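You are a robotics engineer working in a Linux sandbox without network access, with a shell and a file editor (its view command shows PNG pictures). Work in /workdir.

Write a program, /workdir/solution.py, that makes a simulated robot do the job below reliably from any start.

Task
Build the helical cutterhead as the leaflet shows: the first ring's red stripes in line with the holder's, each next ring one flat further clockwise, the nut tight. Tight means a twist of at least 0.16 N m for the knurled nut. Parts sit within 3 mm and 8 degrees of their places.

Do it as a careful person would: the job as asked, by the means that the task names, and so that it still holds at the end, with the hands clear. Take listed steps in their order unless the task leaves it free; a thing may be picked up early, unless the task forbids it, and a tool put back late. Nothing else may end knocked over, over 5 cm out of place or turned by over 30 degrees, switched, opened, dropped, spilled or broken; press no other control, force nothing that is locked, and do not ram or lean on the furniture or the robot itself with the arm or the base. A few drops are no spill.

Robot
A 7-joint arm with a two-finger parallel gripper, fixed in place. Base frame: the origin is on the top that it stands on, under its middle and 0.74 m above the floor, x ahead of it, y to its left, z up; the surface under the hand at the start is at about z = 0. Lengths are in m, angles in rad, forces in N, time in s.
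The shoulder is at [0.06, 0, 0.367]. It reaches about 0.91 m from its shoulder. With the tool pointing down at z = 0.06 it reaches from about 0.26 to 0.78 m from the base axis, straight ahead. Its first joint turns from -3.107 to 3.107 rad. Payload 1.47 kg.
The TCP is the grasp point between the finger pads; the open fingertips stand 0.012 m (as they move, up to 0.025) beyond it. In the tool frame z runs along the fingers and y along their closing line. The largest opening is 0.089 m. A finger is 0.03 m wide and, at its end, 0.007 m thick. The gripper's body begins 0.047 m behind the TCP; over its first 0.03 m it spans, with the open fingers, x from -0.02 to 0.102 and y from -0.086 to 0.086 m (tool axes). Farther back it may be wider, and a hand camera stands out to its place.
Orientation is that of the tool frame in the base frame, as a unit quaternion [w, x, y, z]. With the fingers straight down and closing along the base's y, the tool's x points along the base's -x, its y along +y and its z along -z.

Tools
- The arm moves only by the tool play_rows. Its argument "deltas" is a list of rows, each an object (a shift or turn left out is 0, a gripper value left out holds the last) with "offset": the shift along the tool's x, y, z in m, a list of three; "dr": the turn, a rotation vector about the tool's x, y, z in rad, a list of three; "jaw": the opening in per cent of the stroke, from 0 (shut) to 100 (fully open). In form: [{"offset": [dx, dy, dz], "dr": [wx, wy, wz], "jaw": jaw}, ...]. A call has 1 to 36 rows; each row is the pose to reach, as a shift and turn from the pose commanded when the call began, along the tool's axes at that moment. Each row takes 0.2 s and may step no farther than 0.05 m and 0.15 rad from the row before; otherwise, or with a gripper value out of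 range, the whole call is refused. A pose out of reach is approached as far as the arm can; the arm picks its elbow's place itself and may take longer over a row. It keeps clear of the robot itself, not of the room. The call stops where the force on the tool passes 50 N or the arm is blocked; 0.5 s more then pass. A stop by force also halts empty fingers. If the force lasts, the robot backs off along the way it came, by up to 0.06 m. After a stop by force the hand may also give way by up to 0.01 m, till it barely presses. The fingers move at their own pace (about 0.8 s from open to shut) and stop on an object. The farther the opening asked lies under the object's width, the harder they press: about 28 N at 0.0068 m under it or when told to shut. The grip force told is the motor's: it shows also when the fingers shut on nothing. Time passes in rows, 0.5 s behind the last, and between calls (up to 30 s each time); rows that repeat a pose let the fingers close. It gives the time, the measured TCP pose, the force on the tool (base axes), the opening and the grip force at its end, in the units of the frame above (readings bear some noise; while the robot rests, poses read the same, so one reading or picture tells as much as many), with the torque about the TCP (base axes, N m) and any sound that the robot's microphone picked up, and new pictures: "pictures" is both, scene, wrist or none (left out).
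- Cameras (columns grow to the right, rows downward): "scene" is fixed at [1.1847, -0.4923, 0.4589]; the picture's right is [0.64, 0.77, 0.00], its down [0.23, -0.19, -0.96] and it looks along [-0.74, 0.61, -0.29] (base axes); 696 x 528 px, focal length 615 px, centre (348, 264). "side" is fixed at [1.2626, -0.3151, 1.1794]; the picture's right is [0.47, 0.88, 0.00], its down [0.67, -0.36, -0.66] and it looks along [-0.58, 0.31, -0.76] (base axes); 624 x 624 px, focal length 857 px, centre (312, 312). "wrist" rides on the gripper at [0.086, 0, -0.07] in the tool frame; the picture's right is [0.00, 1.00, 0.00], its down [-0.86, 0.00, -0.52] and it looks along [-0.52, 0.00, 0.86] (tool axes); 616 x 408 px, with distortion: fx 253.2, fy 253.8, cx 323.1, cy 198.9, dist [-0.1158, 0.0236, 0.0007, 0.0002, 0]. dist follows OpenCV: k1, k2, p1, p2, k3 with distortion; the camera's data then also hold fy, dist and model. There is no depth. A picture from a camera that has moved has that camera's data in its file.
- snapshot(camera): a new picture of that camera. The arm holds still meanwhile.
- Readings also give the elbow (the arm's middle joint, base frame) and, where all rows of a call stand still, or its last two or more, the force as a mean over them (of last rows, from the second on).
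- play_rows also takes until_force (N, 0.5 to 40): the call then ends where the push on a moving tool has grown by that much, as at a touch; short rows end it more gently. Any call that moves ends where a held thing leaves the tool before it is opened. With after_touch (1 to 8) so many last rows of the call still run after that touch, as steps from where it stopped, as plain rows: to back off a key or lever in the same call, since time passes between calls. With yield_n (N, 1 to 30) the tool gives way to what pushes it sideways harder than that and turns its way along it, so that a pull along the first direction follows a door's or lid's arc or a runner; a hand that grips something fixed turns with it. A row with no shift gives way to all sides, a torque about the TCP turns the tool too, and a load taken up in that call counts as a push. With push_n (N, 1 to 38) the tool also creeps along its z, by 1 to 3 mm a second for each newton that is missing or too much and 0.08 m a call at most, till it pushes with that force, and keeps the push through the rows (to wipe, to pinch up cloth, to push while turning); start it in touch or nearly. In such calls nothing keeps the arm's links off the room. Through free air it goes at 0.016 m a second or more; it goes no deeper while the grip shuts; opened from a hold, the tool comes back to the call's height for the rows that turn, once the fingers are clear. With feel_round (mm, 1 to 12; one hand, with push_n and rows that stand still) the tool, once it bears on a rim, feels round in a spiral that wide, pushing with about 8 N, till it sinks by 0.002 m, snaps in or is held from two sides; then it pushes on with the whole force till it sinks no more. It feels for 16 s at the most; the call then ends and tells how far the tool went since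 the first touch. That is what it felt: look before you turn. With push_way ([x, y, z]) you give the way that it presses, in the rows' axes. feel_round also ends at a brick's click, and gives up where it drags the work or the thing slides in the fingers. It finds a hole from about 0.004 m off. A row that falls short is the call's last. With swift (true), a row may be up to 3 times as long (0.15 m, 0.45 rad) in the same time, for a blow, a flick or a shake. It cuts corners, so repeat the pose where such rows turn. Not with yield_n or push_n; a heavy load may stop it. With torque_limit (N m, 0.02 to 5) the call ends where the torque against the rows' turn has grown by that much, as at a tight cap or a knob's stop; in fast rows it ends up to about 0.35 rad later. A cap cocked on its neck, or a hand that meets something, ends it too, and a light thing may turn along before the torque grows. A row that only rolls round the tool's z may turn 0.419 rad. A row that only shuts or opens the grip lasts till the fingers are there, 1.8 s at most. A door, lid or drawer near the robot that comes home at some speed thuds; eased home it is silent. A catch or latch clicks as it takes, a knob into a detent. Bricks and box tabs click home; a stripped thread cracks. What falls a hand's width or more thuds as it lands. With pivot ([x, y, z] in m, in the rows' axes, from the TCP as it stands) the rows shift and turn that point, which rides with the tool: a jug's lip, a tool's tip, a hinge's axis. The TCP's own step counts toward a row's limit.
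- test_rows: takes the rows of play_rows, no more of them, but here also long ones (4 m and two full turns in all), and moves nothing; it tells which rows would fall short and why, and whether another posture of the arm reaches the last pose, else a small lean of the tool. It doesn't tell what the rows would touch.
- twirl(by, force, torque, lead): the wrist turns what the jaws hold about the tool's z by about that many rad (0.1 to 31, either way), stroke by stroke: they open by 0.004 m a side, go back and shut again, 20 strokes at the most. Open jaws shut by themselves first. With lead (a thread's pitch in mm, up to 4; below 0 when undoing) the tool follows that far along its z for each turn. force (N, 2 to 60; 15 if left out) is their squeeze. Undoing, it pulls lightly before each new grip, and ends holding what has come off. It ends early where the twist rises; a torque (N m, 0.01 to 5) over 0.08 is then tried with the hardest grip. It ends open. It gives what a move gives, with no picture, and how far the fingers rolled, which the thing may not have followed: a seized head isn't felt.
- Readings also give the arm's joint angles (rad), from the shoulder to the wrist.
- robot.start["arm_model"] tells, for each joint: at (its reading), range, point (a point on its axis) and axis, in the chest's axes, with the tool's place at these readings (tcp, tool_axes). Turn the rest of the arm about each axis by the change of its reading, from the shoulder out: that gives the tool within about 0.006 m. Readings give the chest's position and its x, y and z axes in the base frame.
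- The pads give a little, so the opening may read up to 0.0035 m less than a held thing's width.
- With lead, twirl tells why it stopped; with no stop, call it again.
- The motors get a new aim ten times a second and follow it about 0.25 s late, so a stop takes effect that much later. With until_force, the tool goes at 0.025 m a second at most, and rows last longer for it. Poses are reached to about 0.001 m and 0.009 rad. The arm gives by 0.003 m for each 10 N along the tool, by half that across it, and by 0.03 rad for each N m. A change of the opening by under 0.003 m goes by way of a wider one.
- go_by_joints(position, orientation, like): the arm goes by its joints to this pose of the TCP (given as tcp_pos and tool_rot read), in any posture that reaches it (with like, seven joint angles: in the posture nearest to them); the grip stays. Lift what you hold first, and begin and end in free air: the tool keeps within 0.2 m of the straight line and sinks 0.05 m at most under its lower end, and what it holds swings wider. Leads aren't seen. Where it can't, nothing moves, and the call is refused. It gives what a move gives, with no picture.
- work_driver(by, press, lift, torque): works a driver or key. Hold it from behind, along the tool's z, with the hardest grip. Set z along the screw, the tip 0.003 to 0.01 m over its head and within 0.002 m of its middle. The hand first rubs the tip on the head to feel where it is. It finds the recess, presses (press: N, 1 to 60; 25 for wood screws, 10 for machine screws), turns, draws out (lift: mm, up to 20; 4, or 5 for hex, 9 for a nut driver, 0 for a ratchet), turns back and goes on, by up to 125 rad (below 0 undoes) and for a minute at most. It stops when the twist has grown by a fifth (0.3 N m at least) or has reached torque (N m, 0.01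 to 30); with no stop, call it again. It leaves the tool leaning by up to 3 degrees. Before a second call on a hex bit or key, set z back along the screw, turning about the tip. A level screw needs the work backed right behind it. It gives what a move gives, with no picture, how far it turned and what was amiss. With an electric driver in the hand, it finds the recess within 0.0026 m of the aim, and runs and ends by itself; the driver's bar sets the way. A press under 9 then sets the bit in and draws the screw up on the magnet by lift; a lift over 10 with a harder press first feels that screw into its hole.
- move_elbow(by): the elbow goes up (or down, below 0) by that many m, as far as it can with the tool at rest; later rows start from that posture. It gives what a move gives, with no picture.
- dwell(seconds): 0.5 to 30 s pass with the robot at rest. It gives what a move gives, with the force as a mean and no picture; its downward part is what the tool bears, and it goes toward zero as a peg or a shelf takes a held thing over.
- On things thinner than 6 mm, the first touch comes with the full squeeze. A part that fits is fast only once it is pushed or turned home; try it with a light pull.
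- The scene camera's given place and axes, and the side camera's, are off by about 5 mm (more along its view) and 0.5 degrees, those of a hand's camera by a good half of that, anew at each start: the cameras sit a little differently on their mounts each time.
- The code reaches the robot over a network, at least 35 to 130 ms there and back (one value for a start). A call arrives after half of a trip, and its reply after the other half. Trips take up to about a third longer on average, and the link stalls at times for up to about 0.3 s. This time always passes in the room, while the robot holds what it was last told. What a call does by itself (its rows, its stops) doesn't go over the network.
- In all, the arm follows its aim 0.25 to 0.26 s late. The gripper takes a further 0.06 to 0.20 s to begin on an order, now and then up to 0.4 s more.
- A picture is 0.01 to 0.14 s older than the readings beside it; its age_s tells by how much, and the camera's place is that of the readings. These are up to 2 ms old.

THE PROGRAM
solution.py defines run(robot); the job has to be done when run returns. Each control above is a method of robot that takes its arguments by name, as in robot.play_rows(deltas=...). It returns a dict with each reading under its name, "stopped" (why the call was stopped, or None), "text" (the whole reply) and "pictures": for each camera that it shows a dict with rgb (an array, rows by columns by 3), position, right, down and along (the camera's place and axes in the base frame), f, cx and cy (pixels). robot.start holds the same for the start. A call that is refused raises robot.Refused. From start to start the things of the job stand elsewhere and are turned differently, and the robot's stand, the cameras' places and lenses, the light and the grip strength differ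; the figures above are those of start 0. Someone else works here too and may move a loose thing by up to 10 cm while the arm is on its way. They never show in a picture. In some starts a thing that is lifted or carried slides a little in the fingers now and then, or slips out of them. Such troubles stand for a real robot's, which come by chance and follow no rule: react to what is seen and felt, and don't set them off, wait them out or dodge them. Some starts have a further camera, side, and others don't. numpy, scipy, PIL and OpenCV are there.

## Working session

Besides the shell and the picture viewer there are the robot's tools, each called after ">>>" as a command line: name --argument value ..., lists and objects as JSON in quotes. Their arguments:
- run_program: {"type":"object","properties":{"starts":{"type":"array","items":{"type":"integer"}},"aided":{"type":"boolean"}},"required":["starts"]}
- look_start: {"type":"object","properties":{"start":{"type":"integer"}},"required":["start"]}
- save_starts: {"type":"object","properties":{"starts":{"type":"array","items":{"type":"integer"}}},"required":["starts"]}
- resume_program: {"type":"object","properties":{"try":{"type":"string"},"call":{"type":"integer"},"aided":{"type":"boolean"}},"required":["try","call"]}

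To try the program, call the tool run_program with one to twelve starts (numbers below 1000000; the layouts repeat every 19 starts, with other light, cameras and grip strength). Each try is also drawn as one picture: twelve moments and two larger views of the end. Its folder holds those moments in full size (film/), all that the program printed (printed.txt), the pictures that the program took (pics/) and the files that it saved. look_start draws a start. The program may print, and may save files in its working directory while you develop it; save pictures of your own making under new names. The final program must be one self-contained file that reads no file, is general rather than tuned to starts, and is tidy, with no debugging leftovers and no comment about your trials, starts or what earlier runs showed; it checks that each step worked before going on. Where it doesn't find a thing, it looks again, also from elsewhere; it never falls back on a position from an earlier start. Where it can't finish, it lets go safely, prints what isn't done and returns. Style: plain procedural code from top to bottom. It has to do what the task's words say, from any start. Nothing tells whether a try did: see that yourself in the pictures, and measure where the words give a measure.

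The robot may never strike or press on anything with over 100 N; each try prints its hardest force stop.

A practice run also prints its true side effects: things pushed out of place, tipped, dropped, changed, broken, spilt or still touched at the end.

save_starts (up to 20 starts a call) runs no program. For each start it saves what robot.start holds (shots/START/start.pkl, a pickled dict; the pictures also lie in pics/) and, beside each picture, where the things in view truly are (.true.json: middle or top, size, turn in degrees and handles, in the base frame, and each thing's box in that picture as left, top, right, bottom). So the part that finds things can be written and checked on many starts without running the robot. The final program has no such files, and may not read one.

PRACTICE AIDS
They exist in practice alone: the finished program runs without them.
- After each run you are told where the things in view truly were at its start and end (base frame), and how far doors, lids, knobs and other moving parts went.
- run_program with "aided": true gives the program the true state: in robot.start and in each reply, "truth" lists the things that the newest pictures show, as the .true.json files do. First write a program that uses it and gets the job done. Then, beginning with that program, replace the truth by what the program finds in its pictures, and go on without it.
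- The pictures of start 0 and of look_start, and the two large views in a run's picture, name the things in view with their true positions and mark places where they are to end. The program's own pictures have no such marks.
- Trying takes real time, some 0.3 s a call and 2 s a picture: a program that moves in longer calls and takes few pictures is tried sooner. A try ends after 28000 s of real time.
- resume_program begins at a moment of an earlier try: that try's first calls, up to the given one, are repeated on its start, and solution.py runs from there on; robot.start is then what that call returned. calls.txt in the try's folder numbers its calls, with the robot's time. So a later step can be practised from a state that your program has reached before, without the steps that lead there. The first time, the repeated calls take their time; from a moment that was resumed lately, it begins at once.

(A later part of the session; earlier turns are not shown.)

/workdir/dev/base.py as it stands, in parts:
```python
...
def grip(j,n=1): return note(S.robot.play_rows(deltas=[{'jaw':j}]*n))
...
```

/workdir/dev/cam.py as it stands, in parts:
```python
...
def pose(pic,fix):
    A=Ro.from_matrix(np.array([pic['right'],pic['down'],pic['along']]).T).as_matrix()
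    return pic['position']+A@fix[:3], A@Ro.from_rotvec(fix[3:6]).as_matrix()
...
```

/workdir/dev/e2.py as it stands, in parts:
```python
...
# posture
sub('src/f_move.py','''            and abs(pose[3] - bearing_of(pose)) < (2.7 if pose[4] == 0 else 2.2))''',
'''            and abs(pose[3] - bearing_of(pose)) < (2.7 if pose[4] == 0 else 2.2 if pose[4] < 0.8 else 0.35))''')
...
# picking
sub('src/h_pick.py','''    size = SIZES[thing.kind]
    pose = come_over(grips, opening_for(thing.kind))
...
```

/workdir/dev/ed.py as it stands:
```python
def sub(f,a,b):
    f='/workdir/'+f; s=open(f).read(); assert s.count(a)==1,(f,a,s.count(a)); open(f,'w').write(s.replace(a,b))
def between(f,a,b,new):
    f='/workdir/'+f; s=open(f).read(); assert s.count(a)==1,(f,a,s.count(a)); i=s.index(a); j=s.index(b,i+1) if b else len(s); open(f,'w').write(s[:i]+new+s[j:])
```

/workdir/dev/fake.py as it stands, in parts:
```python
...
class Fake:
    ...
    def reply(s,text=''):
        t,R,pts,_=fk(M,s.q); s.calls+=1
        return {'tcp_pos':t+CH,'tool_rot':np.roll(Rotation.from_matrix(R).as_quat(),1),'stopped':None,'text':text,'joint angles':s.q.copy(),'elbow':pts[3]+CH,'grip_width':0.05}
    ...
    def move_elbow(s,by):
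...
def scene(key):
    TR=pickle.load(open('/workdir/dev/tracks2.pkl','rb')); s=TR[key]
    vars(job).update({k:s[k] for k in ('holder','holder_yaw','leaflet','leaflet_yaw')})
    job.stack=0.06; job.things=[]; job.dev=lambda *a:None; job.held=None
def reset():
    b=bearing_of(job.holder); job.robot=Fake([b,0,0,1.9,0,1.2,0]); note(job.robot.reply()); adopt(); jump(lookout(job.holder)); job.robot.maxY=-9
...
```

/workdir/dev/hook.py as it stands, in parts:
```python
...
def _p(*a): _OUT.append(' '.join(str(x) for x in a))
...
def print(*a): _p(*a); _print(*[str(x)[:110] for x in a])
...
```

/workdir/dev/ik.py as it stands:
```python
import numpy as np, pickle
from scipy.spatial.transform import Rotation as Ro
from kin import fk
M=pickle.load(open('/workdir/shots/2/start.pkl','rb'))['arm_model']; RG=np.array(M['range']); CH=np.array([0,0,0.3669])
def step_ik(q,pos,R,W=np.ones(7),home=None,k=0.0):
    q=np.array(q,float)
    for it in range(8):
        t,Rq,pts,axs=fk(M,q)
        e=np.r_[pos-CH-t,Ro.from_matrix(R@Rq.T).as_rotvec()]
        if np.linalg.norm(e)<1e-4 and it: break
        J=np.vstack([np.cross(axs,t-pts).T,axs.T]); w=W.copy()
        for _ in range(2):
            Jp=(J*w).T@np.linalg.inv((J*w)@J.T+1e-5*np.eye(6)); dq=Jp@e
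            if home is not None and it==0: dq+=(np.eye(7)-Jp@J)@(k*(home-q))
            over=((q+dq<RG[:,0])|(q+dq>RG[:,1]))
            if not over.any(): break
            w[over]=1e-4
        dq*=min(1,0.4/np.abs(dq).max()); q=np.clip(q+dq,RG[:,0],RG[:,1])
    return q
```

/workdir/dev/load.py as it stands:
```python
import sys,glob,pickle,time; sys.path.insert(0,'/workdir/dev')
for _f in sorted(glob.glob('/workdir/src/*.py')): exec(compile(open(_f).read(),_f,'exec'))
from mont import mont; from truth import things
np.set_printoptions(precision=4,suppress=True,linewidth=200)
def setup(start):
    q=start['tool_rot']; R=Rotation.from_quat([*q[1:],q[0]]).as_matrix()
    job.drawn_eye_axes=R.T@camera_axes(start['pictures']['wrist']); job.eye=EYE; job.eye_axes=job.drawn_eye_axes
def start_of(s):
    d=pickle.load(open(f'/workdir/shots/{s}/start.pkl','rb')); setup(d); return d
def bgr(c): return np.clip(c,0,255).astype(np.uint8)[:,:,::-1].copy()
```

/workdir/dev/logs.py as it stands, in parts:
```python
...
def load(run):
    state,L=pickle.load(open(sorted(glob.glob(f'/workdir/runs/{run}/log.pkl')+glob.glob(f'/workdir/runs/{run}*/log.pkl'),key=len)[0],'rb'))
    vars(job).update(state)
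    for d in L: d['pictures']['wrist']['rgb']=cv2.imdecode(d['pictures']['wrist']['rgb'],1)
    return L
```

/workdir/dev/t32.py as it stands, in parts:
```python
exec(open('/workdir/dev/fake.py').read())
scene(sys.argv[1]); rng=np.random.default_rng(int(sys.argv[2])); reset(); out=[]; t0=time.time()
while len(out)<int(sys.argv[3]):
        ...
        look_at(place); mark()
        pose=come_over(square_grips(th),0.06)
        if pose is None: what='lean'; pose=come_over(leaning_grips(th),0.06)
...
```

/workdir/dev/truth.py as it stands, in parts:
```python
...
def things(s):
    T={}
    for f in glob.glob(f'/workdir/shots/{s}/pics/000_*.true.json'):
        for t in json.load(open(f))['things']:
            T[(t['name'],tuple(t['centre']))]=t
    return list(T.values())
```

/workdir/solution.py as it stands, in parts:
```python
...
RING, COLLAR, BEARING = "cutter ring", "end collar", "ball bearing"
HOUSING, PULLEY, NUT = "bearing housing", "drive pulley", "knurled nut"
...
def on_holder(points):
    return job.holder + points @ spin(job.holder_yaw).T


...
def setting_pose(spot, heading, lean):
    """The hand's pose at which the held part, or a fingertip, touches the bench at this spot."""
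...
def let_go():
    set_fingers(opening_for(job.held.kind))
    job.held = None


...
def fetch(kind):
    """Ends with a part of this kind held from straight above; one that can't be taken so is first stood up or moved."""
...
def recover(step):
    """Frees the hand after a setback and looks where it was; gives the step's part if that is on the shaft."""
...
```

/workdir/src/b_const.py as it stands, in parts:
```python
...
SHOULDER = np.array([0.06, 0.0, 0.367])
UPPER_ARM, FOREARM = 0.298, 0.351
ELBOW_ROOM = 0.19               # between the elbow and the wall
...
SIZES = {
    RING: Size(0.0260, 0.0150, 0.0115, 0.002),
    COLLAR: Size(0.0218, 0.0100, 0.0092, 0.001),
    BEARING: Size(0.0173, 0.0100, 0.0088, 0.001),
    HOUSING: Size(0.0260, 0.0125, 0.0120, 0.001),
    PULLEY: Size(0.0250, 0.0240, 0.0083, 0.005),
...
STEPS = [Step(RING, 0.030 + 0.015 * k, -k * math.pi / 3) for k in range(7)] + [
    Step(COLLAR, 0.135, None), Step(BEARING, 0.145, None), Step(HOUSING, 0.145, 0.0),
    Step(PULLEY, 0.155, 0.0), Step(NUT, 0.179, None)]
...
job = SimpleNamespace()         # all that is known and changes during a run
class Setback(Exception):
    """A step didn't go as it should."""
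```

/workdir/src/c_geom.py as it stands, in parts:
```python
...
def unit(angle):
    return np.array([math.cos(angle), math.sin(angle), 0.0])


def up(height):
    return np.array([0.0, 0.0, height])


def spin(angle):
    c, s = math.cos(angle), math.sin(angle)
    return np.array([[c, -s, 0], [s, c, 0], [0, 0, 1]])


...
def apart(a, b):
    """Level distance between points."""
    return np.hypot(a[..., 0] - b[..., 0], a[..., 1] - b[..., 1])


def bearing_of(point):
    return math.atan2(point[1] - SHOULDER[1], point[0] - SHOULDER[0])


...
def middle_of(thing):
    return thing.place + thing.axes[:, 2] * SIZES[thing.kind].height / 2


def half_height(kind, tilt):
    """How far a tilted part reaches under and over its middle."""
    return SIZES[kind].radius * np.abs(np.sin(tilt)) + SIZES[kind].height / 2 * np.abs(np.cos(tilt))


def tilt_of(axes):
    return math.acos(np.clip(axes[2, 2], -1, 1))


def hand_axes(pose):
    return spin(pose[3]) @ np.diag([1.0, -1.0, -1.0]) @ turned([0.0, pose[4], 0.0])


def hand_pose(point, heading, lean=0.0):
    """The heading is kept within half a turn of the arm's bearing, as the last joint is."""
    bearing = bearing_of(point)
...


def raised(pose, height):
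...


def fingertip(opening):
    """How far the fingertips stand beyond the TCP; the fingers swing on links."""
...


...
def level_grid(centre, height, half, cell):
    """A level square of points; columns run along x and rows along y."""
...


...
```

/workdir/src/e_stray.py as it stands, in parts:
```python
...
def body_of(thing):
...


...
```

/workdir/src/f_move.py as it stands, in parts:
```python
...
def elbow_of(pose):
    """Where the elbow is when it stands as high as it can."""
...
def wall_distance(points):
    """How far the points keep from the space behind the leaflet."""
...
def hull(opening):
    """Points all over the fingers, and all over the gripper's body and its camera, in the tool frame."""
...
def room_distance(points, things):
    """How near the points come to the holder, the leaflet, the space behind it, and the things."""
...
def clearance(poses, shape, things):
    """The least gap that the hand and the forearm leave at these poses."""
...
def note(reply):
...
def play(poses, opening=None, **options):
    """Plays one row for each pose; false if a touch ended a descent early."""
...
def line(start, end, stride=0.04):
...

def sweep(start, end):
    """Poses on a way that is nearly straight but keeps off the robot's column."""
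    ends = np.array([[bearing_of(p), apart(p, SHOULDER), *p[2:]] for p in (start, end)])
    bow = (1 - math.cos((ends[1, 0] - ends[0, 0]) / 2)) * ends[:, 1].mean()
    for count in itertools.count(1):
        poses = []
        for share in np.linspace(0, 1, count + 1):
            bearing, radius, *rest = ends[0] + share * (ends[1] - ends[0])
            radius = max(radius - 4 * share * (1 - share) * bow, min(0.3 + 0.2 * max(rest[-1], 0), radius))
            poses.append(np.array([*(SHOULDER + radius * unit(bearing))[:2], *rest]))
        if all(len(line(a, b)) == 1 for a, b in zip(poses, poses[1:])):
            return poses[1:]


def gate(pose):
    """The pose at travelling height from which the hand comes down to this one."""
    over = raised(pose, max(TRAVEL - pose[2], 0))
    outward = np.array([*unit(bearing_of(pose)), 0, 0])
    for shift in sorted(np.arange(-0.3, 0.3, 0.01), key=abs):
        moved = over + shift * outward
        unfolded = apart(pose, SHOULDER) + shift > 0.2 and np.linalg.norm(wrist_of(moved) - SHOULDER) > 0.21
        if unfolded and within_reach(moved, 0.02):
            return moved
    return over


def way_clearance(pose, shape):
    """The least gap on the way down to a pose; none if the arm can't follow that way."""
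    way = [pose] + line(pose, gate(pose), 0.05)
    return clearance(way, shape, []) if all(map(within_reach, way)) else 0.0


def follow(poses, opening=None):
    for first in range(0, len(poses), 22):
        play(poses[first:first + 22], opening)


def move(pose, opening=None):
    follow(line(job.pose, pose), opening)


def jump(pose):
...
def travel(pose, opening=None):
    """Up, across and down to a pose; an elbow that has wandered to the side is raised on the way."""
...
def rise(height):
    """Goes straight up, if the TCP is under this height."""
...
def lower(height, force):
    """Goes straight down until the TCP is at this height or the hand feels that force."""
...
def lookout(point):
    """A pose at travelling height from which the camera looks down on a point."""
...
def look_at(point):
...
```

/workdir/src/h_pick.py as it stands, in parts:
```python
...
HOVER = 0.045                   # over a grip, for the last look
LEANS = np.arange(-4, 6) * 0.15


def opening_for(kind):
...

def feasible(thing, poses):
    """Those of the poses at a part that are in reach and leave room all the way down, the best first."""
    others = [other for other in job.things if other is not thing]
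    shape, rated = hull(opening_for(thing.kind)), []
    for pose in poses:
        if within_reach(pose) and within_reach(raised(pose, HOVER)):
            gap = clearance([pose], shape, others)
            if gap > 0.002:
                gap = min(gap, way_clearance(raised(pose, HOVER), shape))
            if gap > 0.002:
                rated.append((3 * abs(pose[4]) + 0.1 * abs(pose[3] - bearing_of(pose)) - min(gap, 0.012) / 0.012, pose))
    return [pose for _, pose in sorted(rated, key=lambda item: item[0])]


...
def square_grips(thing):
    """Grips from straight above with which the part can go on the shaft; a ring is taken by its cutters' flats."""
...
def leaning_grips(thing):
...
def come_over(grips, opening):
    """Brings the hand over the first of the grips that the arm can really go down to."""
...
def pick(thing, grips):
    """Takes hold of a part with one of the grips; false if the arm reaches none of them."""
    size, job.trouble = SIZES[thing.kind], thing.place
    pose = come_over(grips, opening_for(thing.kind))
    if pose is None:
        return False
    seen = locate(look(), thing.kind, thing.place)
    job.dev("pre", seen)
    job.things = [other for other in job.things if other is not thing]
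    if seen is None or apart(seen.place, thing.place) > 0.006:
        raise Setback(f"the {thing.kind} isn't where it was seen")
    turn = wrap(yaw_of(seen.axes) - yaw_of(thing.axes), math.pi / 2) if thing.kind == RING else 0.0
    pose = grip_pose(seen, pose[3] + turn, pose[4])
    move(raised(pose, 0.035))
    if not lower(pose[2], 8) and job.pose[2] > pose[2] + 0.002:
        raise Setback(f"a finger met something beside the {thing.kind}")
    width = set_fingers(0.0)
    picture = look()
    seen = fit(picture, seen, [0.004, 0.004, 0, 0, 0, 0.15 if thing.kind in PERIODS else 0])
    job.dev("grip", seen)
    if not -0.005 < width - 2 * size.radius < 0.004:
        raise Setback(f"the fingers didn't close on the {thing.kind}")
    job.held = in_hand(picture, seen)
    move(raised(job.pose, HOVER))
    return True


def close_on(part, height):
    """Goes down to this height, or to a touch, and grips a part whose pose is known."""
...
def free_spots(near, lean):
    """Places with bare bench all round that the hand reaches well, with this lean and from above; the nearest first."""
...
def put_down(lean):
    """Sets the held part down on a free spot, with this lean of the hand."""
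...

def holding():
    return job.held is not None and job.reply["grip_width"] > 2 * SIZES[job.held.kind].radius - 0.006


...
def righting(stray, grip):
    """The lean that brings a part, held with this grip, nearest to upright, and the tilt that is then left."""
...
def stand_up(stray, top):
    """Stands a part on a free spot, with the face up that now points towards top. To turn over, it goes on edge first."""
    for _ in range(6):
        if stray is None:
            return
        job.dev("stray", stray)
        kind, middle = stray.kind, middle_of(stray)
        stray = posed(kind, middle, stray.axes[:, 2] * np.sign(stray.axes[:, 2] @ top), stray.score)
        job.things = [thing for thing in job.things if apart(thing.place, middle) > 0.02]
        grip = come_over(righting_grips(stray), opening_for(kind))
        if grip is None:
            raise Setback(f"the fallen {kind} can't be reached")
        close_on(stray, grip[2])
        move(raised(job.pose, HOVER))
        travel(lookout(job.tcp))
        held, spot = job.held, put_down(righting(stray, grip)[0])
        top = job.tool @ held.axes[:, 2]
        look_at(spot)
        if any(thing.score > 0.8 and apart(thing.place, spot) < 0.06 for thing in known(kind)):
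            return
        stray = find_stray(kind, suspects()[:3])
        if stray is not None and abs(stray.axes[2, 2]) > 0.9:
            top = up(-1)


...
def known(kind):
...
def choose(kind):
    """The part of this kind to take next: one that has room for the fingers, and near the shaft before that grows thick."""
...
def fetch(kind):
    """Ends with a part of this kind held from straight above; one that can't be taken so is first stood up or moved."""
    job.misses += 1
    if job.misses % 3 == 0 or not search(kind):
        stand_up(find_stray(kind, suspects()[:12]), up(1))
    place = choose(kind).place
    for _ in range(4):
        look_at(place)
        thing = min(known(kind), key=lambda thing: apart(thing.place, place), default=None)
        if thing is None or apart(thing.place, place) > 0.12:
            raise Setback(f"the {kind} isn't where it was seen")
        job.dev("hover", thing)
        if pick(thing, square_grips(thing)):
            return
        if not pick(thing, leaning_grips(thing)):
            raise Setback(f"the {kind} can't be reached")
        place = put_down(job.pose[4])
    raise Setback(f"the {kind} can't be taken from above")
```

```bash
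cd /workdir && python3 - <<'E'
s=open('dev/t32.py').read()
s=s.replace("pose=come_over(square_grips(th),0.06)","G=square_grips(th) if not WILD or rng.random()<0.5 else leaning_grips(th)\n        if WILD: rng.shuffle(G)\n        pose=come_over(G,0.06)")
s=s.replace("scene(sys.argv[1]);","WILD=len(sys.argv)>4; scene(sys.argv[1]);")
open('dev/t32.py','w').write(s)
E
(python3 dev/t32.py 024_start2 1 600 | tail -20) & (python3 dev/t32.py 024_start2 2 400 wild | tail -40 > /tmp/w.txt); wait; cat /tmp/w.txt
```

```text
square r 0.30 b -1.08 l [ 0.07 -0.03] [ 0.08 -0.08 -0.07 -0.1 ] rel 1.81 lean 0.00
lean r 0.20 b 1.00 l [ 0.4  -0.32] [ 0.08  0.03 -0.12  0.06] rel -0.87 lean -0.15
round r 0.32 b 1.12 l [ 0.46 -0.42] [ 0.04  0.02 -0.17  0.08] rel 0.35 lean 0.00
square r 0.26 b -0.30 l [ 0.12 -0.24] [ 0.1  -0.01 -0.13 -0.02] rel -0.07 lean 0.00
square r 0.37 b 0.15 l [ 0.14 -0.41] [ 0.08  0.02 -0.19 -0.04] rel 0.06 lean 0.00
over .06 28 over .08 2 over .1 1 max 0.103 {'square': 291, 'round': 66, 'lean': 208, 'none': 35} calls 8.7 106s
square r 0.24 b -0.31 l [ 0.15 -0.23] [-0.03  0.09 -0.12 -0.01] rel 2.62 lean 0.00
square r 0.26 b 0.07 l [ 0.19 -0.31] [ 0.03  0.08 -0.14  0.02] rel 1.70 lean 0.00
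square r 0.21 b -0.73 l [ 0.14 -0.13] [-0.09  0.08 -0.01 -0.07] rel 1.77 lean 0.75
square r 0.18 b 0.45 l [ 0.3  -0.29] [ 0.02  0.12 -0.12 -0.02] rel 1.93 lean 0.45
square r 0.16 b 0.65 l [ 0.34 -0.27] [ 0.02  0.13 -0.13 -0.02] rel 1.94 lean 0.60
square r 0.16 b 0.18 l [ 0.27 -0.25] [-0.01  0.11 -0.11 -0.06] rel 1.79 lean 0.75
square r 0.34 b 0.72 l [ 0.34 -0.46] [ 0.08  0.03 -0.19  0.05] rel 0.65 lean 0.00
square r 0.22 b 1.00 l [ 0.4  -0.33] [ 0.03  0.11 -0.17  0.04] rel 1.94 lean 0.60
square r 0.14 b -0.12 l [ 0.25 -0.2 ] [-0.06  0.03 -0.18  0.15] rel -1.80 lean 0.75
round r 0.26 b -0.08 l [ 0.16 -0.29] [ 0.02  0.09 -0.14 -0.02] rel 1.40 lean 0.30
square r 0.20 b -0.66 l [ 0.16 -0.14] [-0.04  0.09 -0.06 -0.08] rel 2.13 lean 0.75
square r 0.14 b 0.43 l [ 0.31 -0.25] [ 0.03  0.15 -0.04  0.08] rel 1.63 lean 0.75
square r 0.22 b 0.49 l [ 0.29 -0.33] [ 0.02  0.09 -0.22  0.12] rel -2.12 lean 0.75
square r 0.24 b -0.43 l [ 0.13 -0.2 ] [-0.02  0.08 -0.13 -0.05] rel 1.92 lean 0.15
square r 0.15 b 0.73 l [ 0.35 -0.27] [ 0.02  0.13 -0.14 -0.01] rel 2.11 lean 0.60
square r 0.14 b 0.71 l [ 0.35 -0.26] [ 0.03  0.13 -0.13 -0.02] rel 2.12 lean 0.60
square r 0.28 b 1.18 l [ 0.46 -0.37] [ 0.05  0.06 -0.15  0.1 ] rel -1.48 lean 0.00
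round r 0.19 b 0.71 l [ 0.34 -0.3 ] [ 0.05  0.15 -0.16 -0.03] rel 1.78 lean 0.75
square r 0.16 b 0.05 l [ 0.25 -0.24] [ 0.01  0.14 -0.1  -0.13] rel 1.77 lean 0.60
square r 0.28 b 0.99 l [ 0.42 -0.39] [ 0.05  0.04 -0.15  0.08] rel -2.08 lean 0.00
square r 0.23 b 0.58 l [ 0.31 -0.34] [ 0.03  0.11 -0.2   0.14] rel -1.78 lean 0.75
square r 0.15 b 0.66 l [ 0.34 -0.27] [ 0.02  0.14 -0.15 -0.06] rel 1.96 lean 0.75
square r 0.18 b 0.44 l [ 0.3  -0.29] [ 0.03  0.14 -0.17 -0.05] rel 2.13 lean 0.75
round r 0.28 b 0.19 l [ 0.2  -0.35] [ 0.04  0.11 -0.13 -0.07] rel 1.24 lean 0.60
square r 0.19 b -0.01 l [ 0.22 -0.25] [ 0.05  0.05 -0.18  0.16] rel -1.43 lean 0.75
square r 0.21 b 0.79 l [ 0.36 -0.33] [ 0.02  0.08 -0.13  0.11] rel -1.93 lean 0.30
square r 0.22 b 0.95 l [ 0.4  -0.34] [ 0.03  0.08 -0.15  0.03] rel 1.75 lean 0.45
over .06 53 over .08 23 over .1 17 max 0.161 {'round': 51, 'square': 259, 'none': 21, 'lean': 69} calls 9.2 121s
```

```bash
cd /workdir && grep -n "elbow_of\|wall_distance" src/*.py | head -20 && python3 - <<'E' && (python3 dev/t32.py 024_start2 1 400 | tail -20 > /tmp/v.txt & python3 dev/t32.py 024_start2 2 400 wild | tail -40 > /tmp/w.txt; wait; cat /tmp/v.txt /tmp/w.txt)
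import sys; sys.path.insert(0,'dev')
from ed import *
B,F='src/b_const.py','src/f_move.py'
sub(F,'''def follow(poses, opening=None):
    for first in range(0, len(poses), 22):
        play(poses[first:first + 22], opening)
''','''def follow(poses, opening=None):
    """Where the elbow could swing against the wall, it is checked every few rows and raised if it strays that way."""
    count = 22 if wall_distance(SHOULDER) > UPPER_ARM + 0.12 else 4
    for first in range(0, len(poses), count):
        play(poses[first:first + count], opening)
        if wall_distance(job.reply["elbow"]) < min(ELBOW_ROOM + 0.04, wall_distance(elbow_of(job.pose)) - 0.02):
            note(job.robot.move_elbow(by=0.3))
            job.dev("elbow off the wall %s" % job.reply["joint angles"])
''')
E
```

```text
src/f_move.py:12:def elbow_of(pose):
src/f_move.py:21:def wall_distance(points):
src/f_move.py:32:            and wall_distance(elbow_of(pose)) > ELBOW_ROOM + margin
src/f_move.py:64:    return min(wall_distance(points), *(distance.min() for distance in distances))
src/f_move.py:261:        if wall_distance(elbow_of(pose)) > ELBOW_ROOM + 0.02:
over .06 8 over .08 0 over .1 0 max 0.071 {'none': 25, 'square': 187, 'lean': 145, 'round': 43} calls 18.4 74s
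square r 0.18 b 0.45 l [ 0.3  -0.29] [ 0.02  0.12 -0.12 -0.02] rel 1.93 lean 0.45
square r 0.16 b 0.65 l [ 0.34 -0.27] [ 0.02  0.13 -0.13 -0.02] rel 1.94 lean 0.60
square r 0.16 b 0.18 l [ 0.27 -0.25] [ 0.03  0.09 -0.11 -0.06] rel 1.79 lean 0.75
square r 0.22 b 1.00 l [ 0.4  -0.33] [ 0.03  0.11 -0.17  0.04] rel 1.94 lean 0.60
square r 0.14 b -0.12 l [ 0.25 -0.2 ] [-0.04  0.03 -0.18  0.08] rel -1.80 lean 0.75
square r 0.14 b 0.43 l [ 0.31 -0.25] [ 0.    0.11 -0.04  0.05] rel 1.63 lean 0.75
square r 0.22 b 0.49 l [ 0.29 -0.33] [ 0.02  0.09 -0.22  0.08] rel -2.12 lean 0.75
square r 0.15 b 0.73 l [ 0.35 -0.27] [ 0.02  0.13 -0.14 -0.  ] rel 2.11 lean 0.60
square r 0.14 b 0.71 l [ 0.35 -0.26] [ 0.03  0.13 -0.13 -0.02] rel 2.12 lean 0.60
round r 0.19 b 0.71 l [ 0.34 -0.3 ] [ 0.05  0.13 -0.16 -0.03] rel 1.78 lean 0.75
square r 0.16 b 0.05 l [ 0.25 -0.24] [ 0.01  0.09 -0.1  -0.13] rel 1.77 lean 0.60
square r 0.23 b 0.58 l [ 0.31 -0.34] [ 0.02  0.1  -0.2   0.1 ] rel -1.78 lean 0.75
square r 0.15 b 0.66 l [ 0.34 -0.27] [ 0.02  0.14 -0.15 -0.04] rel 1.96 lean 0.75
square r 0.18 b 0.44 l [ 0.3  -0.29] [ 0.02  0.11 -0.17 -0.05] rel 2.13 lean 0.75
round r 0.28 b 0.19 l [ 0.2  -0.35] [ 0.    0.08 -0.13 -0.08] rel 1.24 lean 0.60
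square r 0.19 b -0.01 l [ 0.22 -0.25] [ 0.01  0.05 -0.18  0.11] rel -1.43 lean 0.75
square r 0.21 b 0.79 l [ 0.36 -0.33] [ 0.02  0.08 -0.13  0.05] rel -1.93 lean 0.30
square r 0.22 b 0.95 l [ 0.4  -0.34] [ 0.03  0.09 -0.15  0.03] rel 1.75 lean 0.45
over .06 27 over .08 16 over .1 10 max 0.143 {'round': 51, 'lean': 69, 'square': 259, 'none': 21} calls 21.3 125s
```

```bash
cd /workdir && python3 - <<'E' && (python3 dev/t32.py 024_start2 1 400 | tail -20 > /tmp/v.txt & python3 dev/t32.py 024_start2 2 400 wild | tail -40 > /tmp/w.txt; wait; cat /tmp/v.txt /tmp/w.txt)
import sys; sys.path.insert(0,'dev')
from ed import *
B,F='src/b_const.py','src/f_move.py'
s=open(F).read()
i=s.index('def sweep('); j=s.index('def gate('); k=s.index('def way_clearance(')
gate=s[j:k]
sweep='''def sweep(start, end):
    """Poses on a way that is nearly straight but keeps off the robot's column and leaves room for the elbow."""
    ends = np.array([[bearing_of(p), apart(p, SHOULDER), *p[2:]] for p in (start, end)])
    bow = (1 - math.cos((ends[1, 0] - ends[0, 0]) / 2)) * ends[:, 1].mean()
    for count in itertools.count(1):
        poses = []
        for share in np.linspace(0, 1, count + 1):
            bearing, radius, *rest = ends[0] + share * (ends[1] - ends[0])
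            radius = max(radius - 4 * share * (1 - share) * bow, min(0.3 + 0.2 * max(rest[-1], 0), radius))
            poses.append(np.array([*(SHOULDER + radius * unit(bearing))[:2], *rest]))
        if all(len(line(a, b)) == 1 for a, b in zip(poses, poses[1:])):
            poses[1:-1] = map(gate, poses[1:-1])
            return [pose for a, b in zip(poses, poses[1:]) for pose in line(a, b)]


'''
open(F,'w').write(s[:i]+gate+sweep+s[k:])
E
```

```text
over .06 4 over .08 0 over .1 0 max 0.064 {'square': 187, 'round': 43, 'none': 25, 'lean': 145} calls 18.4 78s
square r 0.24 b 0.11 l [ 0.21 -0.3 ] [ 0.02  0.08 -0.1  -0.06] rel 1.41 lean 0.60
square r 0.14 b 0.43 l [ 0.31 -0.25] [ 0.    0.08 -0.04  0.05] rel 1.63 lean 0.75
square r 0.22 b 0.49 l [ 0.29 -0.33] [ 0.02  0.06 -0.22  0.08] rel -2.12 lean 0.75
square r 0.15 b 0.73 l [ 0.35 -0.27] [ 0.02  0.08 -0.14 -0.01] rel 2.11 lean 0.60
square r 0.23 b 0.58 l [ 0.31 -0.34] [ 0.02  0.08 -0.2   0.08] rel -1.78 lean 0.75
square r 0.18 b 0.44 l [ 0.3  -0.29] [ 0.02  0.09 -0.17 -0.05] rel 2.13 lean 0.75
over .06 20 over .08 2 over .1 0 max 0.091 {'round': 51, 'lean': 69, 'none': 21, 'square': 259} calls 21.2 130s
```

```bash
cd /workdir && cat dev/truth.py dev/t27.py; ls shots/2 shots/2/pics; python3 -c "
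import json;d=json.load(open('shots/2/pics/000_side.true.json'));print(json.dumps(d)[:1500])"
```

```text
import json,glob
def things(s):
    T={}
    for f in glob.glob(f'/workdir/shots/{s}/pics/000_*.true.json'):
        for t in json.load(open(f))['things']:
            T[(t['name'],tuple(t['centre']))]=t
    return list(T.values())
exec(open('/workdir/dev/t25.py').read().split("if __name__")[0])
from multiprocessing import Pool
if len(sys.argv)>3: exec(open(sys.argv[3]).read())
vars(job).update(TR[sys.argv[1]]); job.things=[]
kind={k.split()[-1]:k for k in SIZES}[sys.argv[2]]
job.stack={RING:0.12,COLLAR:0.135,BEARING:0.145,HOUSING:0.155,PULLEY:0.158,NUT:0.179}[kind]
def cell(a):
    x,y=a; p=on_holder(np.array([x,y,0])); R=SIZES[kind].radius
    if room_distance(p+cylinder(R,0.01),[])<0: return ' '
    t=SimpleNamespace(kind=kind,place=p,axes=spin(0.3))
    return '.' if square_grips(t) else '+' if leaning_grips(t) else 'p' if 'nudges' in globals() and nudges(t) else 'X'
xs=np.arange(-0.13,0.131,0.01); ys=np.arange(0.16,-0.111,-0.01)
with Pool(2) as P: out=P.map(cell,[(x,y) for y in ys for x in xs],8)
for i,y in enumerate(ys): print('%4.0f'%(y*1000),' '.join(out[i*len(xs):(i+1)*len(xs)]))
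print(out.count('X'))
shots/2:
pics
start.pkl

shots/2/pics:
000_scene.json
000_scene.png
000_scene.true.json
000_side.json
000_side.png
000_side.true.json
000_wrist.json
000_wrist.png
000_wrist.true.json
{"time_s": 0.0, "things": [{"name": "cutter ring", "centre": [0.677, -0.289, 0.008], "size": [0.052, 0.052, 0.015], "yaw": -99.0, "tilt": 0, "foot_top_z": [0.0, 0.015], "box": [220, 341, 244, 360]}, {"name": "cutter ring", "centre": [0.585, -0.322, 0.008], "size": [0.052, 0.052, 0.015], "yaw": -173.0, "tilt": 0, "foot_top_z": [0.0, 0.015], "box": [262, 331, 285, 350]}, {"name": "cutter ring", "centre": [0.742, -0.428, 0.008], "size": [0.052, 0.052, 0.015], "yaw": -93.0, "tilt": 0, "foot_top_z": [0.0, 0.015], "box": [196, 307, 219, 324]}, {"name": "cutter ring", "centre": [0.375, -0.384, 0.008], "size": [0.052, 0.052, 0.015], "yaw": 36.0, "tilt": 0, "foot_top_z": [0.0, 0.015], "box": [351, 315, 373, 332]}, {"name": "cutter ring", "centre": [0.65, -0.458, 0.008], "size": [0.052, 0.052, 0.015], "yaw": 140.0, "tilt": 0, "foot_top_z": [0.0, 0.015], "box": [236, 299, 257, 316]}, {"name": "cutter ring", "centre": [0.58, -0.625, 0.008], "size": [0.052, 0.052, 0.015], "yaw": -154.0, "tilt": 0, "foot_top_z": [0.0, 0.015], "box": [265, 263, 286, 278]}, {"name": "cutter ring", "centre": [0.468, -0.48, 0.008], "size": [0.052, 0.052, 0.015], "yaw": -42.0, "tilt": 0, "foot_top_z": [0.0, 0.015], "box": [311, 293, 331, 309]}, {"name": "end collar", "centre": [0.299, -0.095, 0.005], "size": [0.043, 0.043, 0.01], "yaw": -156.0, "tilt": 0, "foot_top_z": [0.0, 0.01], "box": [400, 396, 421, 413]}, {"name": "ball bearing", "centre": [0.533, -0.086, 0.005], "size": [0.034, 0.034, 0.01], "yaw": 139.0
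```

```bash
cd /workdir && python3 -c "
import sys; sys.path.insert(0,'dev')
from truth import things
for t in things(2):
    if 'ring' not in t['name']: print({k:v for k,v in t.items() if k!='box'})
import pickle
TR=pickle.load(open('dev/tracks2.pkl','rb')); print(sorted(TR)); print({k:v for k,v in TR['024_start2'].items() if k!='track'})
"; ls runs | tr '\n' ' '
```

```text
{'name': 'end collar', 'centre': [0.299, -0.095, 0.005], 'size': [0.043, 0.043, 0.01], 'yaw': -156.0, 'tilt': 0, 'foot_top_z': [0.0, 0.01]}
{'name': 'drive pulley', 'centre': [0.302, -0.262, 0.012], 'size': [0.049, 0.049, 0.024], 'yaw': -52.0, 'tilt': 0, 'foot_top_z': [0.0, 0.024]}
{'name': 'knurled nut', 'centre': [0.209, -0.07, 0.007], 'size': [0.029, 0.029, 0.013], 'yaw': -175.0, 'tilt': 0, 'foot_top_z': [0.0, 0.013]}
['013_start17', '013_start2', '013_start3', '013_start9', '014_start10', '014_start11', '014_start4', '014_start5', '014_start6', '014_start7', '015_start12', '015_start13', '015_start14', '015_start15', '016_start0', '016_start1', '016_start12', '016_start13', '016_start14', '016_start15', '016_start16', '016_start18', '016_start8', '017_start1', '017_start14', '017_start6', '018_start1', '018_start11', '018_start17', '018_start7', '018_start9', '019_start1', '019_start11', '019_start17', '019_start7', '019_start9', '020_start1', '020_start11', '020_start17', '020_start18', '020_start7', '020_start9', '021_start1', '021_start11', '021_start18', '021_start7', '023_start21', '024_start11', '024_start2']
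{'holder': array([ 4.45011523e-01, -2.90075274e-01,  2.59658176e-04]), 'holder_yaw': np.float64(2.356607755112341), 'leaflet': array([ 0.23004099, -0.33700858, -0.00048171]), 'leaflet_yaw': np.float64(2.3566244615679883)}
002_start4 003_start0 004_start0 005_start0 006_start0 007_start0 008_start0 009_start1 009_start2 009_start3 009_start8 010_start1 010_start2 010_start3 010_start8 011_start8 012_start8 013_start17 013_start2 013_start3 013_start9 014_start10 014_start11 014_start4 014_start5 014_start6 014_start7 015_start12 015_start13 015_start14 015_start15 016_start0 016_start1 016_start12 016_start13 016_start14 016_start15 016_start16 016_start18 016_start8 017_start1 017_start14 017_start6 018_start1 018_start11 018_start17 018_start7 018_start9 019_start1 019_start11 019_start17 019_start7 019_start9 020_start1 020_start11 020_start17 020_start18 020_start7 020_start9 021_start1 021_start11 021_start18 021_start7 022_start19 022_start20 022_start21 022_start22 022_start23 022_start24 022_start25 022_start26 022_start27 022_start28 023_start21 024_start11 024_start2 
```

```bash
cd /workdir && cat > dev/t33.py <<'E'
# every layout: which parts have grips, and the whole round of moves on the kinematic stand-in
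exec(open('/workdir/dev/fake.py').read())
TR=pickle.load(open('/workdir/dev/tracks2.pkl','rb'))
KEY={int(k.split('start')[1])%19:k for k in sorted(TR) if TR[k]['leaflet'] is not None}
def one(s):
    scene(KEY[s]); reset(); out=[]
    job.things=[SimpleNamespace(kind=t['name'],place=np.array(t['centre'])*[1,1,0],axes=spin(math.radians(t['yaw'])),score=1) for t in things(s) if t['name'] in SIZES]
    n=len(job.things); job.stack=0.03
    for step in STEPS:
        if not known(step.kind): out.append('missing '+step.kind); continue
        th=choose(step.kind); what=''
        try:
            look_at(th.place); pose=come_over(square_grips(th),0.06)
            if pose is None: pose=come_over(leaning_grips(th),0.06); out.append('%s r%.2f %s'%(step.kind[-6:],apart(th.place,SHOULDER),'NONE' if pose is None else 'lean %.2f'%pose[4]))
            if pose is not None: lower(pose[2],8); move(raised(pose,HOVER))
            travel(hand_pose(job.holder+up(0.22),bearing_of(job.holder)))
        except Setback as e: out.append('SETBACK %s'%e); reset()
        job.things=[t for t in job.things if t is not th]; job.stack=step.seat+SIZES[step.kind].height
    return '%d n=%d maxY %.2f calls %d elbows %d %s'%(s,n,job.robot.maxY,job.robot.calls,job.robot.elbows,out)
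if __name__=='__main__':
    from multiprocessing import Pool
    with Pool(2) as P: print('\n'.join(P.map(one,range(19))))
E
python3 dev/t33.py
```

```text
0 n=12 maxY -0.19 calls 93 elbows 4 ['r ring r0.20 lean -0.15', 'pulley r0.74 lean 0.15']
1 n=12 maxY -0.31 calls 87 elbows 0 ['r ring r0.26 lean -0.15', 'earing r0.75 lean 0.15', 'pulley r0.74 lean 0.15', 'ed nut r0.80 lean 0.45']
2 n=12 maxY 0.02 calls 164 elbows 3 ['r ring r0.75 lean 0.15', 'r ring r0.81 lean 0.45', 'r ring r0.81 lean 0.60', 'ed nut r0.16 lean -0.30']
3 n=12 maxY -0.20 calls 95 elbows 5 ['r ring r0.18 lean -0.30', 'r ring r0.14 lean -0.45', 'r ring r0.13 lean -0.45', 'pulley r0.33 lean -0.15']
4 n=12 maxY -0.19 calls 90 elbows 2 ['r ring r0.17 lean -0.30', 'collar r0.80 lean 0.45']
5 n=12 maxY -0.24 calls 90 elbows 1 ['r ring r0.19 lean -0.30', 'pulley r0.79 lean 0.75', 'ed nut r0.76 lean 0.30']
6 n=12 maxY -0.23 calls 93 elbows 5 ['r ring r0.35 lean 0.00', 'r ring r0.24 lean -0.15', 'r ring r0.16 lean -0.30', 'pulley r0.75 lean 0.15']
7 n=12 maxY -0.23 calls 91 elbows 2 ['r ring r0.23 lean -0.15', 'pulley r0.78 lean 0.30']
8 n=12 maxY -0.26 calls 88 elbows 0 ['collar r0.23 lean -0.15', 'ed nut r0.22 lean -0.15']
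9 n=12 maxY -0.22 calls 91 elbows 3 ['r ring r0.23 lean -0.15', 'r ring r0.25 lean -0.15', 'r ring r0.13 lean -0.45', 'ed nut r0.72 lean 0.15']
10 n=12 maxY -0.28 calls 91 elbows 1 ['r ring r0.25 lean -0.15']
11 n=12 maxY -0.17 calls 88 elbows 0 ['r ring r0.18 lean -0.30', 'pulley r0.73 lean 0.15']
12 n=12 maxY -0.33 calls 92 elbows 3 ['r ring r0.27 lean -0.15', 'r ring r0.18 lean -0.30']
13 n=12 maxY -0.30 calls 88 elbows 1 ['r ring r0.25 lean -0.30', 'ed nut r0.75 lean 0.30']
14 n=12 maxY -0.27 calls 90 elbows 0 ['r ring r0.76 lean 0.30', 'r ring r0.74 lean 0.15', 'collar r0.21 lean -0.15']
15 n=12 maxY -0.31 calls 88 elbows 1 ['r ring r0.26 lean -0.15', 'ousing r0.75 lean 0.30']
16 n=12 maxY -0.17 calls 90 elbows 1 ['r ring r0.14 lean -0.45']
17 n=12 maxY -0.16 calls 91 elbows 4 ['r ring r0.18 lean -0.30', 'pulley r0.82 lean 0.60']
18 n=12 maxY -0.33 calls 89 elbows 0 ['pulley r0.81 lean 0.60']
```

```bash
cd /workdir && python3 - <<'E'
import sys; sys.path.insert(0,'dev')
from ed import *
H='src/h_pick.py'
sub(H,'''def feasible(thing, poses):
    """Those of the poses at a part that are in reach and leave room all the way down, the best first."""
    others = [other for other in job.things if other is not thing]
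    shape, rated = hull(opening_for(thing.kind)), []
''','''def besides(thing):
    return [other for other in job.things if other is not thing]


def feasible(thing, poses, shut=False):
    """Those of the poses at a part that are in reach and leave room all the way down, the best first."""
    shape, rated = hull(0.0 if shut else opening_for(thing.kind)), []
''')
sub(H,'gap = clearance([pose], shape, others)','gap = clearance([pose], shape, besides(thing))')
sub(H,'''    job.things = [other for other in job.things if other is not thing]
    if seen is None''','''    job.things = besides(thing)
    if seen is None''')
sub(H,'''def holding():
''','''def pressing_pose(thing, heading, lean):
    """The shut fingertips, or their lower corner, on the middle of a part's top."""
    top = middle_of(thing) + up(half_height(thing.kind, tilt_of(thing.axes)))
    offset = hand_axes([0, 0, 0, heading, lean]) @ [-0.015 * np.sign(lean), 0, fingertip(0.0)]
    return hand_pose(top - offset, heading, lean)


def drags(thing):
    """Shifts along which a part meets nothing, each with the poses that can drag it; first those towards free bench."""
    headings = bearing_of(thing.place) + np.arange(-12, 13) * math.pi / 18
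    poses = feasible(thing, [pressing_pose(thing, heading, lean) for heading in headings for lean in LEANS], shut=True)
    body, spots = body_of(thing), free_spots(thing.place, 0.0)
    gap = min(room_distance(body, besides(thing)), 0.002) - 0.001
    shifts = [DRAG * unit(k * math.pi / 12) for k in range(24)]
    for shift in sorted(shifts, key=lambda shift: apart(spots, thing.place + shift).min(initial=1.0)):
        if all(room_distance(body + share * shift, besides(thing)) > gap for share in (0.25, 0.5, 0.75, 1.0)):
            yield shift, [pose for pose in poses
                          if all(feasible(thing, [pose + [*share * shift, 0, 0]], shut=True) for share in (0.5, 1.0))]


def drag(thing):
    """Moves a part that no grip fits, by pressing lightly on its top; gives its new place."""
    for shift, poses in drags(thing):
        pose = come_over(poses, 0.0)
        if pose is not None:
            lower(pose[2] - 0.012, 3)
            move(raised(job.pose, -0.002))
            follow(line(job.pose, job.pose + [*shift, 0, 0], 0.004))
            rise(pose[2] + HOVER)
            job.trouble = thing.place + shift
            job.dev("dragged %s by %s lean %.2f" % (thing.place * 1000, shift * 1000, pose[4]))
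            return job.trouble
    raise Setback(f"the {thing.kind} can't be reached")


def holding():
''')
sub(H,'''LEANS = np.arange(-4, 6) * 0.15
''','''LEANS = np.arange(-4, 6) * 0.15
DRAG = 0.04
''')
sub(H,'''        if grip is None:
            raise Setback(f"the fallen {kind} can't be reached")
        close_on(stray, grip[2])
        move(raised(job.pose, HOVER))
        travel(lookout(job.tcp))
        held, spot = job.held, put_down(righting(stray, grip)[0])
        top = job.tool @ held.axes[:, 2]
        look_at(spot)
''','''        if grip is None:
            spot = drag(stray)
        else:
            close_on(stray, grip[2])
            move(raised(job.pose, HOVER))
            travel(lookout(job.tcp))
            held, spot = job.held, put_down(righting(stray, grip)[0])
            top = job.tool @ held.axes[:, 2]
        look_at(spot)
''')
sub(H,'''        if not pick(thing, leaning_grips(thing)):
            raise Setback(f"the {kind} can't be reached")
        place = put_down(job.pose[4])
''','''        place = put_down(job.pose[4]) if pick(thing, leaning_grips(thing)) else drag(thing)
''')
E
cat > dev/nud.py <<'E'
def nudges(t):
    if not hasattr(job,'map'):
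        job.map=level_grid(SHOULDER,0.012,0.95,0.01); P=job.map.reshape(-1,3); l=(P-job.leaflet)@spin(job.leaflet_yaw); h=(P-job.holder)@spin(job.holder_yaw)
        job.bare=((np.abs(l[:,0])<0.55)&(l[:,1]>-0.55)&(l[:,1]<0.2)&~((np.abs(l[:,0])<0.21)&(l[:,1]>0))&~((np.abs(h[:,0])<0.064)&(np.abs(h[:,1])<0.047))).reshape(job.map.shape[:2])
    for n in range(3):
        d=next((s for s,p in drags(t) if p),None)
        if d is None: return False
        t=SimpleNamespace(kind=t.kind,place=t.place+0.85*d,axes=t.axes)
        if square_grips(t) or leaning_grips(t): return True
    return False
E
time python3 dev/t27.py 021_start7 nut dev/nud.py
```

```text
 160                                                      
 150                       p p p p p p p p p p p . . . . .
 140 . . . . . . . . . . . . + + . . . . . . . . . . . . .
 130 . . . . . . . . . . . . . . . . . . . . . . . . . . .
 120 . . . . . . . . . . . . . . . . . . . . . . . . . . .
 110 . . . . . . . . . . . . . . . . . . . . . . . . . . .
 100 . . . . . . . . . . . . . . . . . . . . . . . . . . .
  90 . . . . . . . . . . . . . . . . . . . . . . . . . . .
  80 . . . . . . . . . . + + + + + + . . . . . . . . . . .
  70 . . . . . . . . . + p p p p p p p + + . . . . . . . .
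  60 . . . . . . .                           . . . . . . .
  50 . . . . . .                               . . . . . .
  40 . . . . . .                               . . . . . .
  30 . . . . . +                               p . . . . .
  20 . . . . . +                               p . . . . .
  10 . . . . . +                               p . . . . .
  -0 . . . . . p                               p . . . . .
 -10 . . . . . +                               p . . . . .
 -20 . . . . . +                               p . . . . .
 -30 . . . . . +                               p . . . . .
 -40 . . . . . +                               . . . . . .
 -50 . . . . . +                               . . . . . .
 -60 . . . . . . .                           . . . . . . .
 -70 . . . . . . . . + + + + + + + + + + . . . . . . . . .
 -80 . . . . . . . . . . . + + + + + + . . . . . . . . . .
 -90 . . . . . . . . . . . . . . . . . . . . . . . . . . .
-100 . . . . . . . . . . . . . . . . . . . . . . . . . . .
-110 . . . . . . . . . . . . . . . . . . . . . . . . . . .
0
real	0m23.133s
user	0m45.540s
sys	0m0.105s
```

```bash
cd /workdir && for a in "021_start7 ring" "024_start2 pulley" "021_start11 collar" "021_start18 housing"; do echo $a; python3 dev/t27.py $a dev/nud.py | awk '/X/ || NF==1'; done; cat dev/sab2.py; cat build.sh
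```

```text
021_start7 ring
 160                                                      
 150                                                      
0
024_start2 pulley
0
021_start11 collar
0
021_start18 housing
 160                                                      
0


# ---- deliberate mishap: the nut alone, first turned upside down
STEPS_ALL = STEPS
def tighten():
    raise job.robot.Refused('would tighten now')
_mount = mount
def mount(step):
    if step.kind != NUT: job.stack = 0.03; return
    job.stack = 0.03; job.misses = 0
    for _ in range(6):
        try:
            fetch(NUT)
            stand_up(posed(NUT, put_down(0.0) + up(SIZES[NUT].height / 2), up(1), 1.0), up(-1))
            T = [t for t in job.robot.last['truth'] if t['name'] == NUT]
            _p('FLIPPED', T and T[0]['tilt'])
            if T and T[0]['tilt'] > 170: break
        except Setback as s:
            _p('sab setback', s); recover(step)
    _mount(step)
cat src/*.py dev/hook.py > solution.py
```

```bash
cd /workdir && cat > dev/exp2.py <<'E'


# ---- experiment: parts are set down where no grip fits
def mount(step):
    if step.kind not in (NUT, COLLAR, PULLEY): return
    global free_spots
    kind = step.kind; R = SIZES[kind].radius; real = free_spots; done = 0
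    cand = [on_holder(np.array([x, y, 0.0])) for x, y in [(0.02, 0.049 + R), (-0.03, 0.049 + R), (0.066 + R, 0), (-0.066 - R, 0), (0, -0.049 - R)]]
    cand.insert(1, job.leaflet + (job.holder - job.leaflet) @ unit(job.leaflet_yaw) * unit(job.leaflet_yaw) - (R + 0.006) * unit(job.leaflet_yaw + math.pi / 2))
    for target in cand:
        if done == 2: break
        job.stack = 0.179; t = SimpleNamespace(kind=kind, place=target, axes=np.eye(3))
        if any(apart(o.place, target) < 0.07 for o in job.things if o.kind != kind): continue
        job.stack = 0.03; job.misses = 0; done += 1
        try:
            fetch(kind)
            poses = feasible(job.held, [setting_pose(target, h, 0.0) for h in np.arange(0, 6.28, math.pi / 18) + job.holder_yaw])
            pose = come_over(poses, None)
            if pose is None: _p('cannot set', kind); put_down(0.0); look_at(job.tcp); done -= 1; continue
            lower(pose[2] - 0.004, 4); let_go(); move(raised(pose, HOVER)); job.trouble = target
            _p('SET', kind, (target - job.holder) @ spin(job.holder_yaw) * 1000)
            job.stack = 0.179; job.misses = 0; look_at(target)
            g = (globals()['square_grips'], globals()['leaning_grips'], globals()['righting_grips'])
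            near = lambda f: (lambda th: [] if apart(th.place, target) < 0.012 else f(th))
            globals().update(square_grips=near(g[0]), leaning_grips=near(g[1]), righting_grips=near(g[2]))
            for attempt in range(4):
                try:
                    fetch(kind); _p('FETCHED', kind, 'attempt', attempt); put_down(0.0); look_at(job.tcp); break
                except Setback as s:
                    _p('setback', s); recover(step)
            globals().update(square_grips=g[0], leaning_grips=g[1], righting_grips=g[2])
        except Setback as s:
            _p('exp setback', s); recover(step)
E
cat src/*.py dev/hook.py dev/exp2.py > solution.py && python3 -c "import ast;ast.parse(open('solution.py').read())" && grep -c "def drag" solution.py
```

```text
2
```

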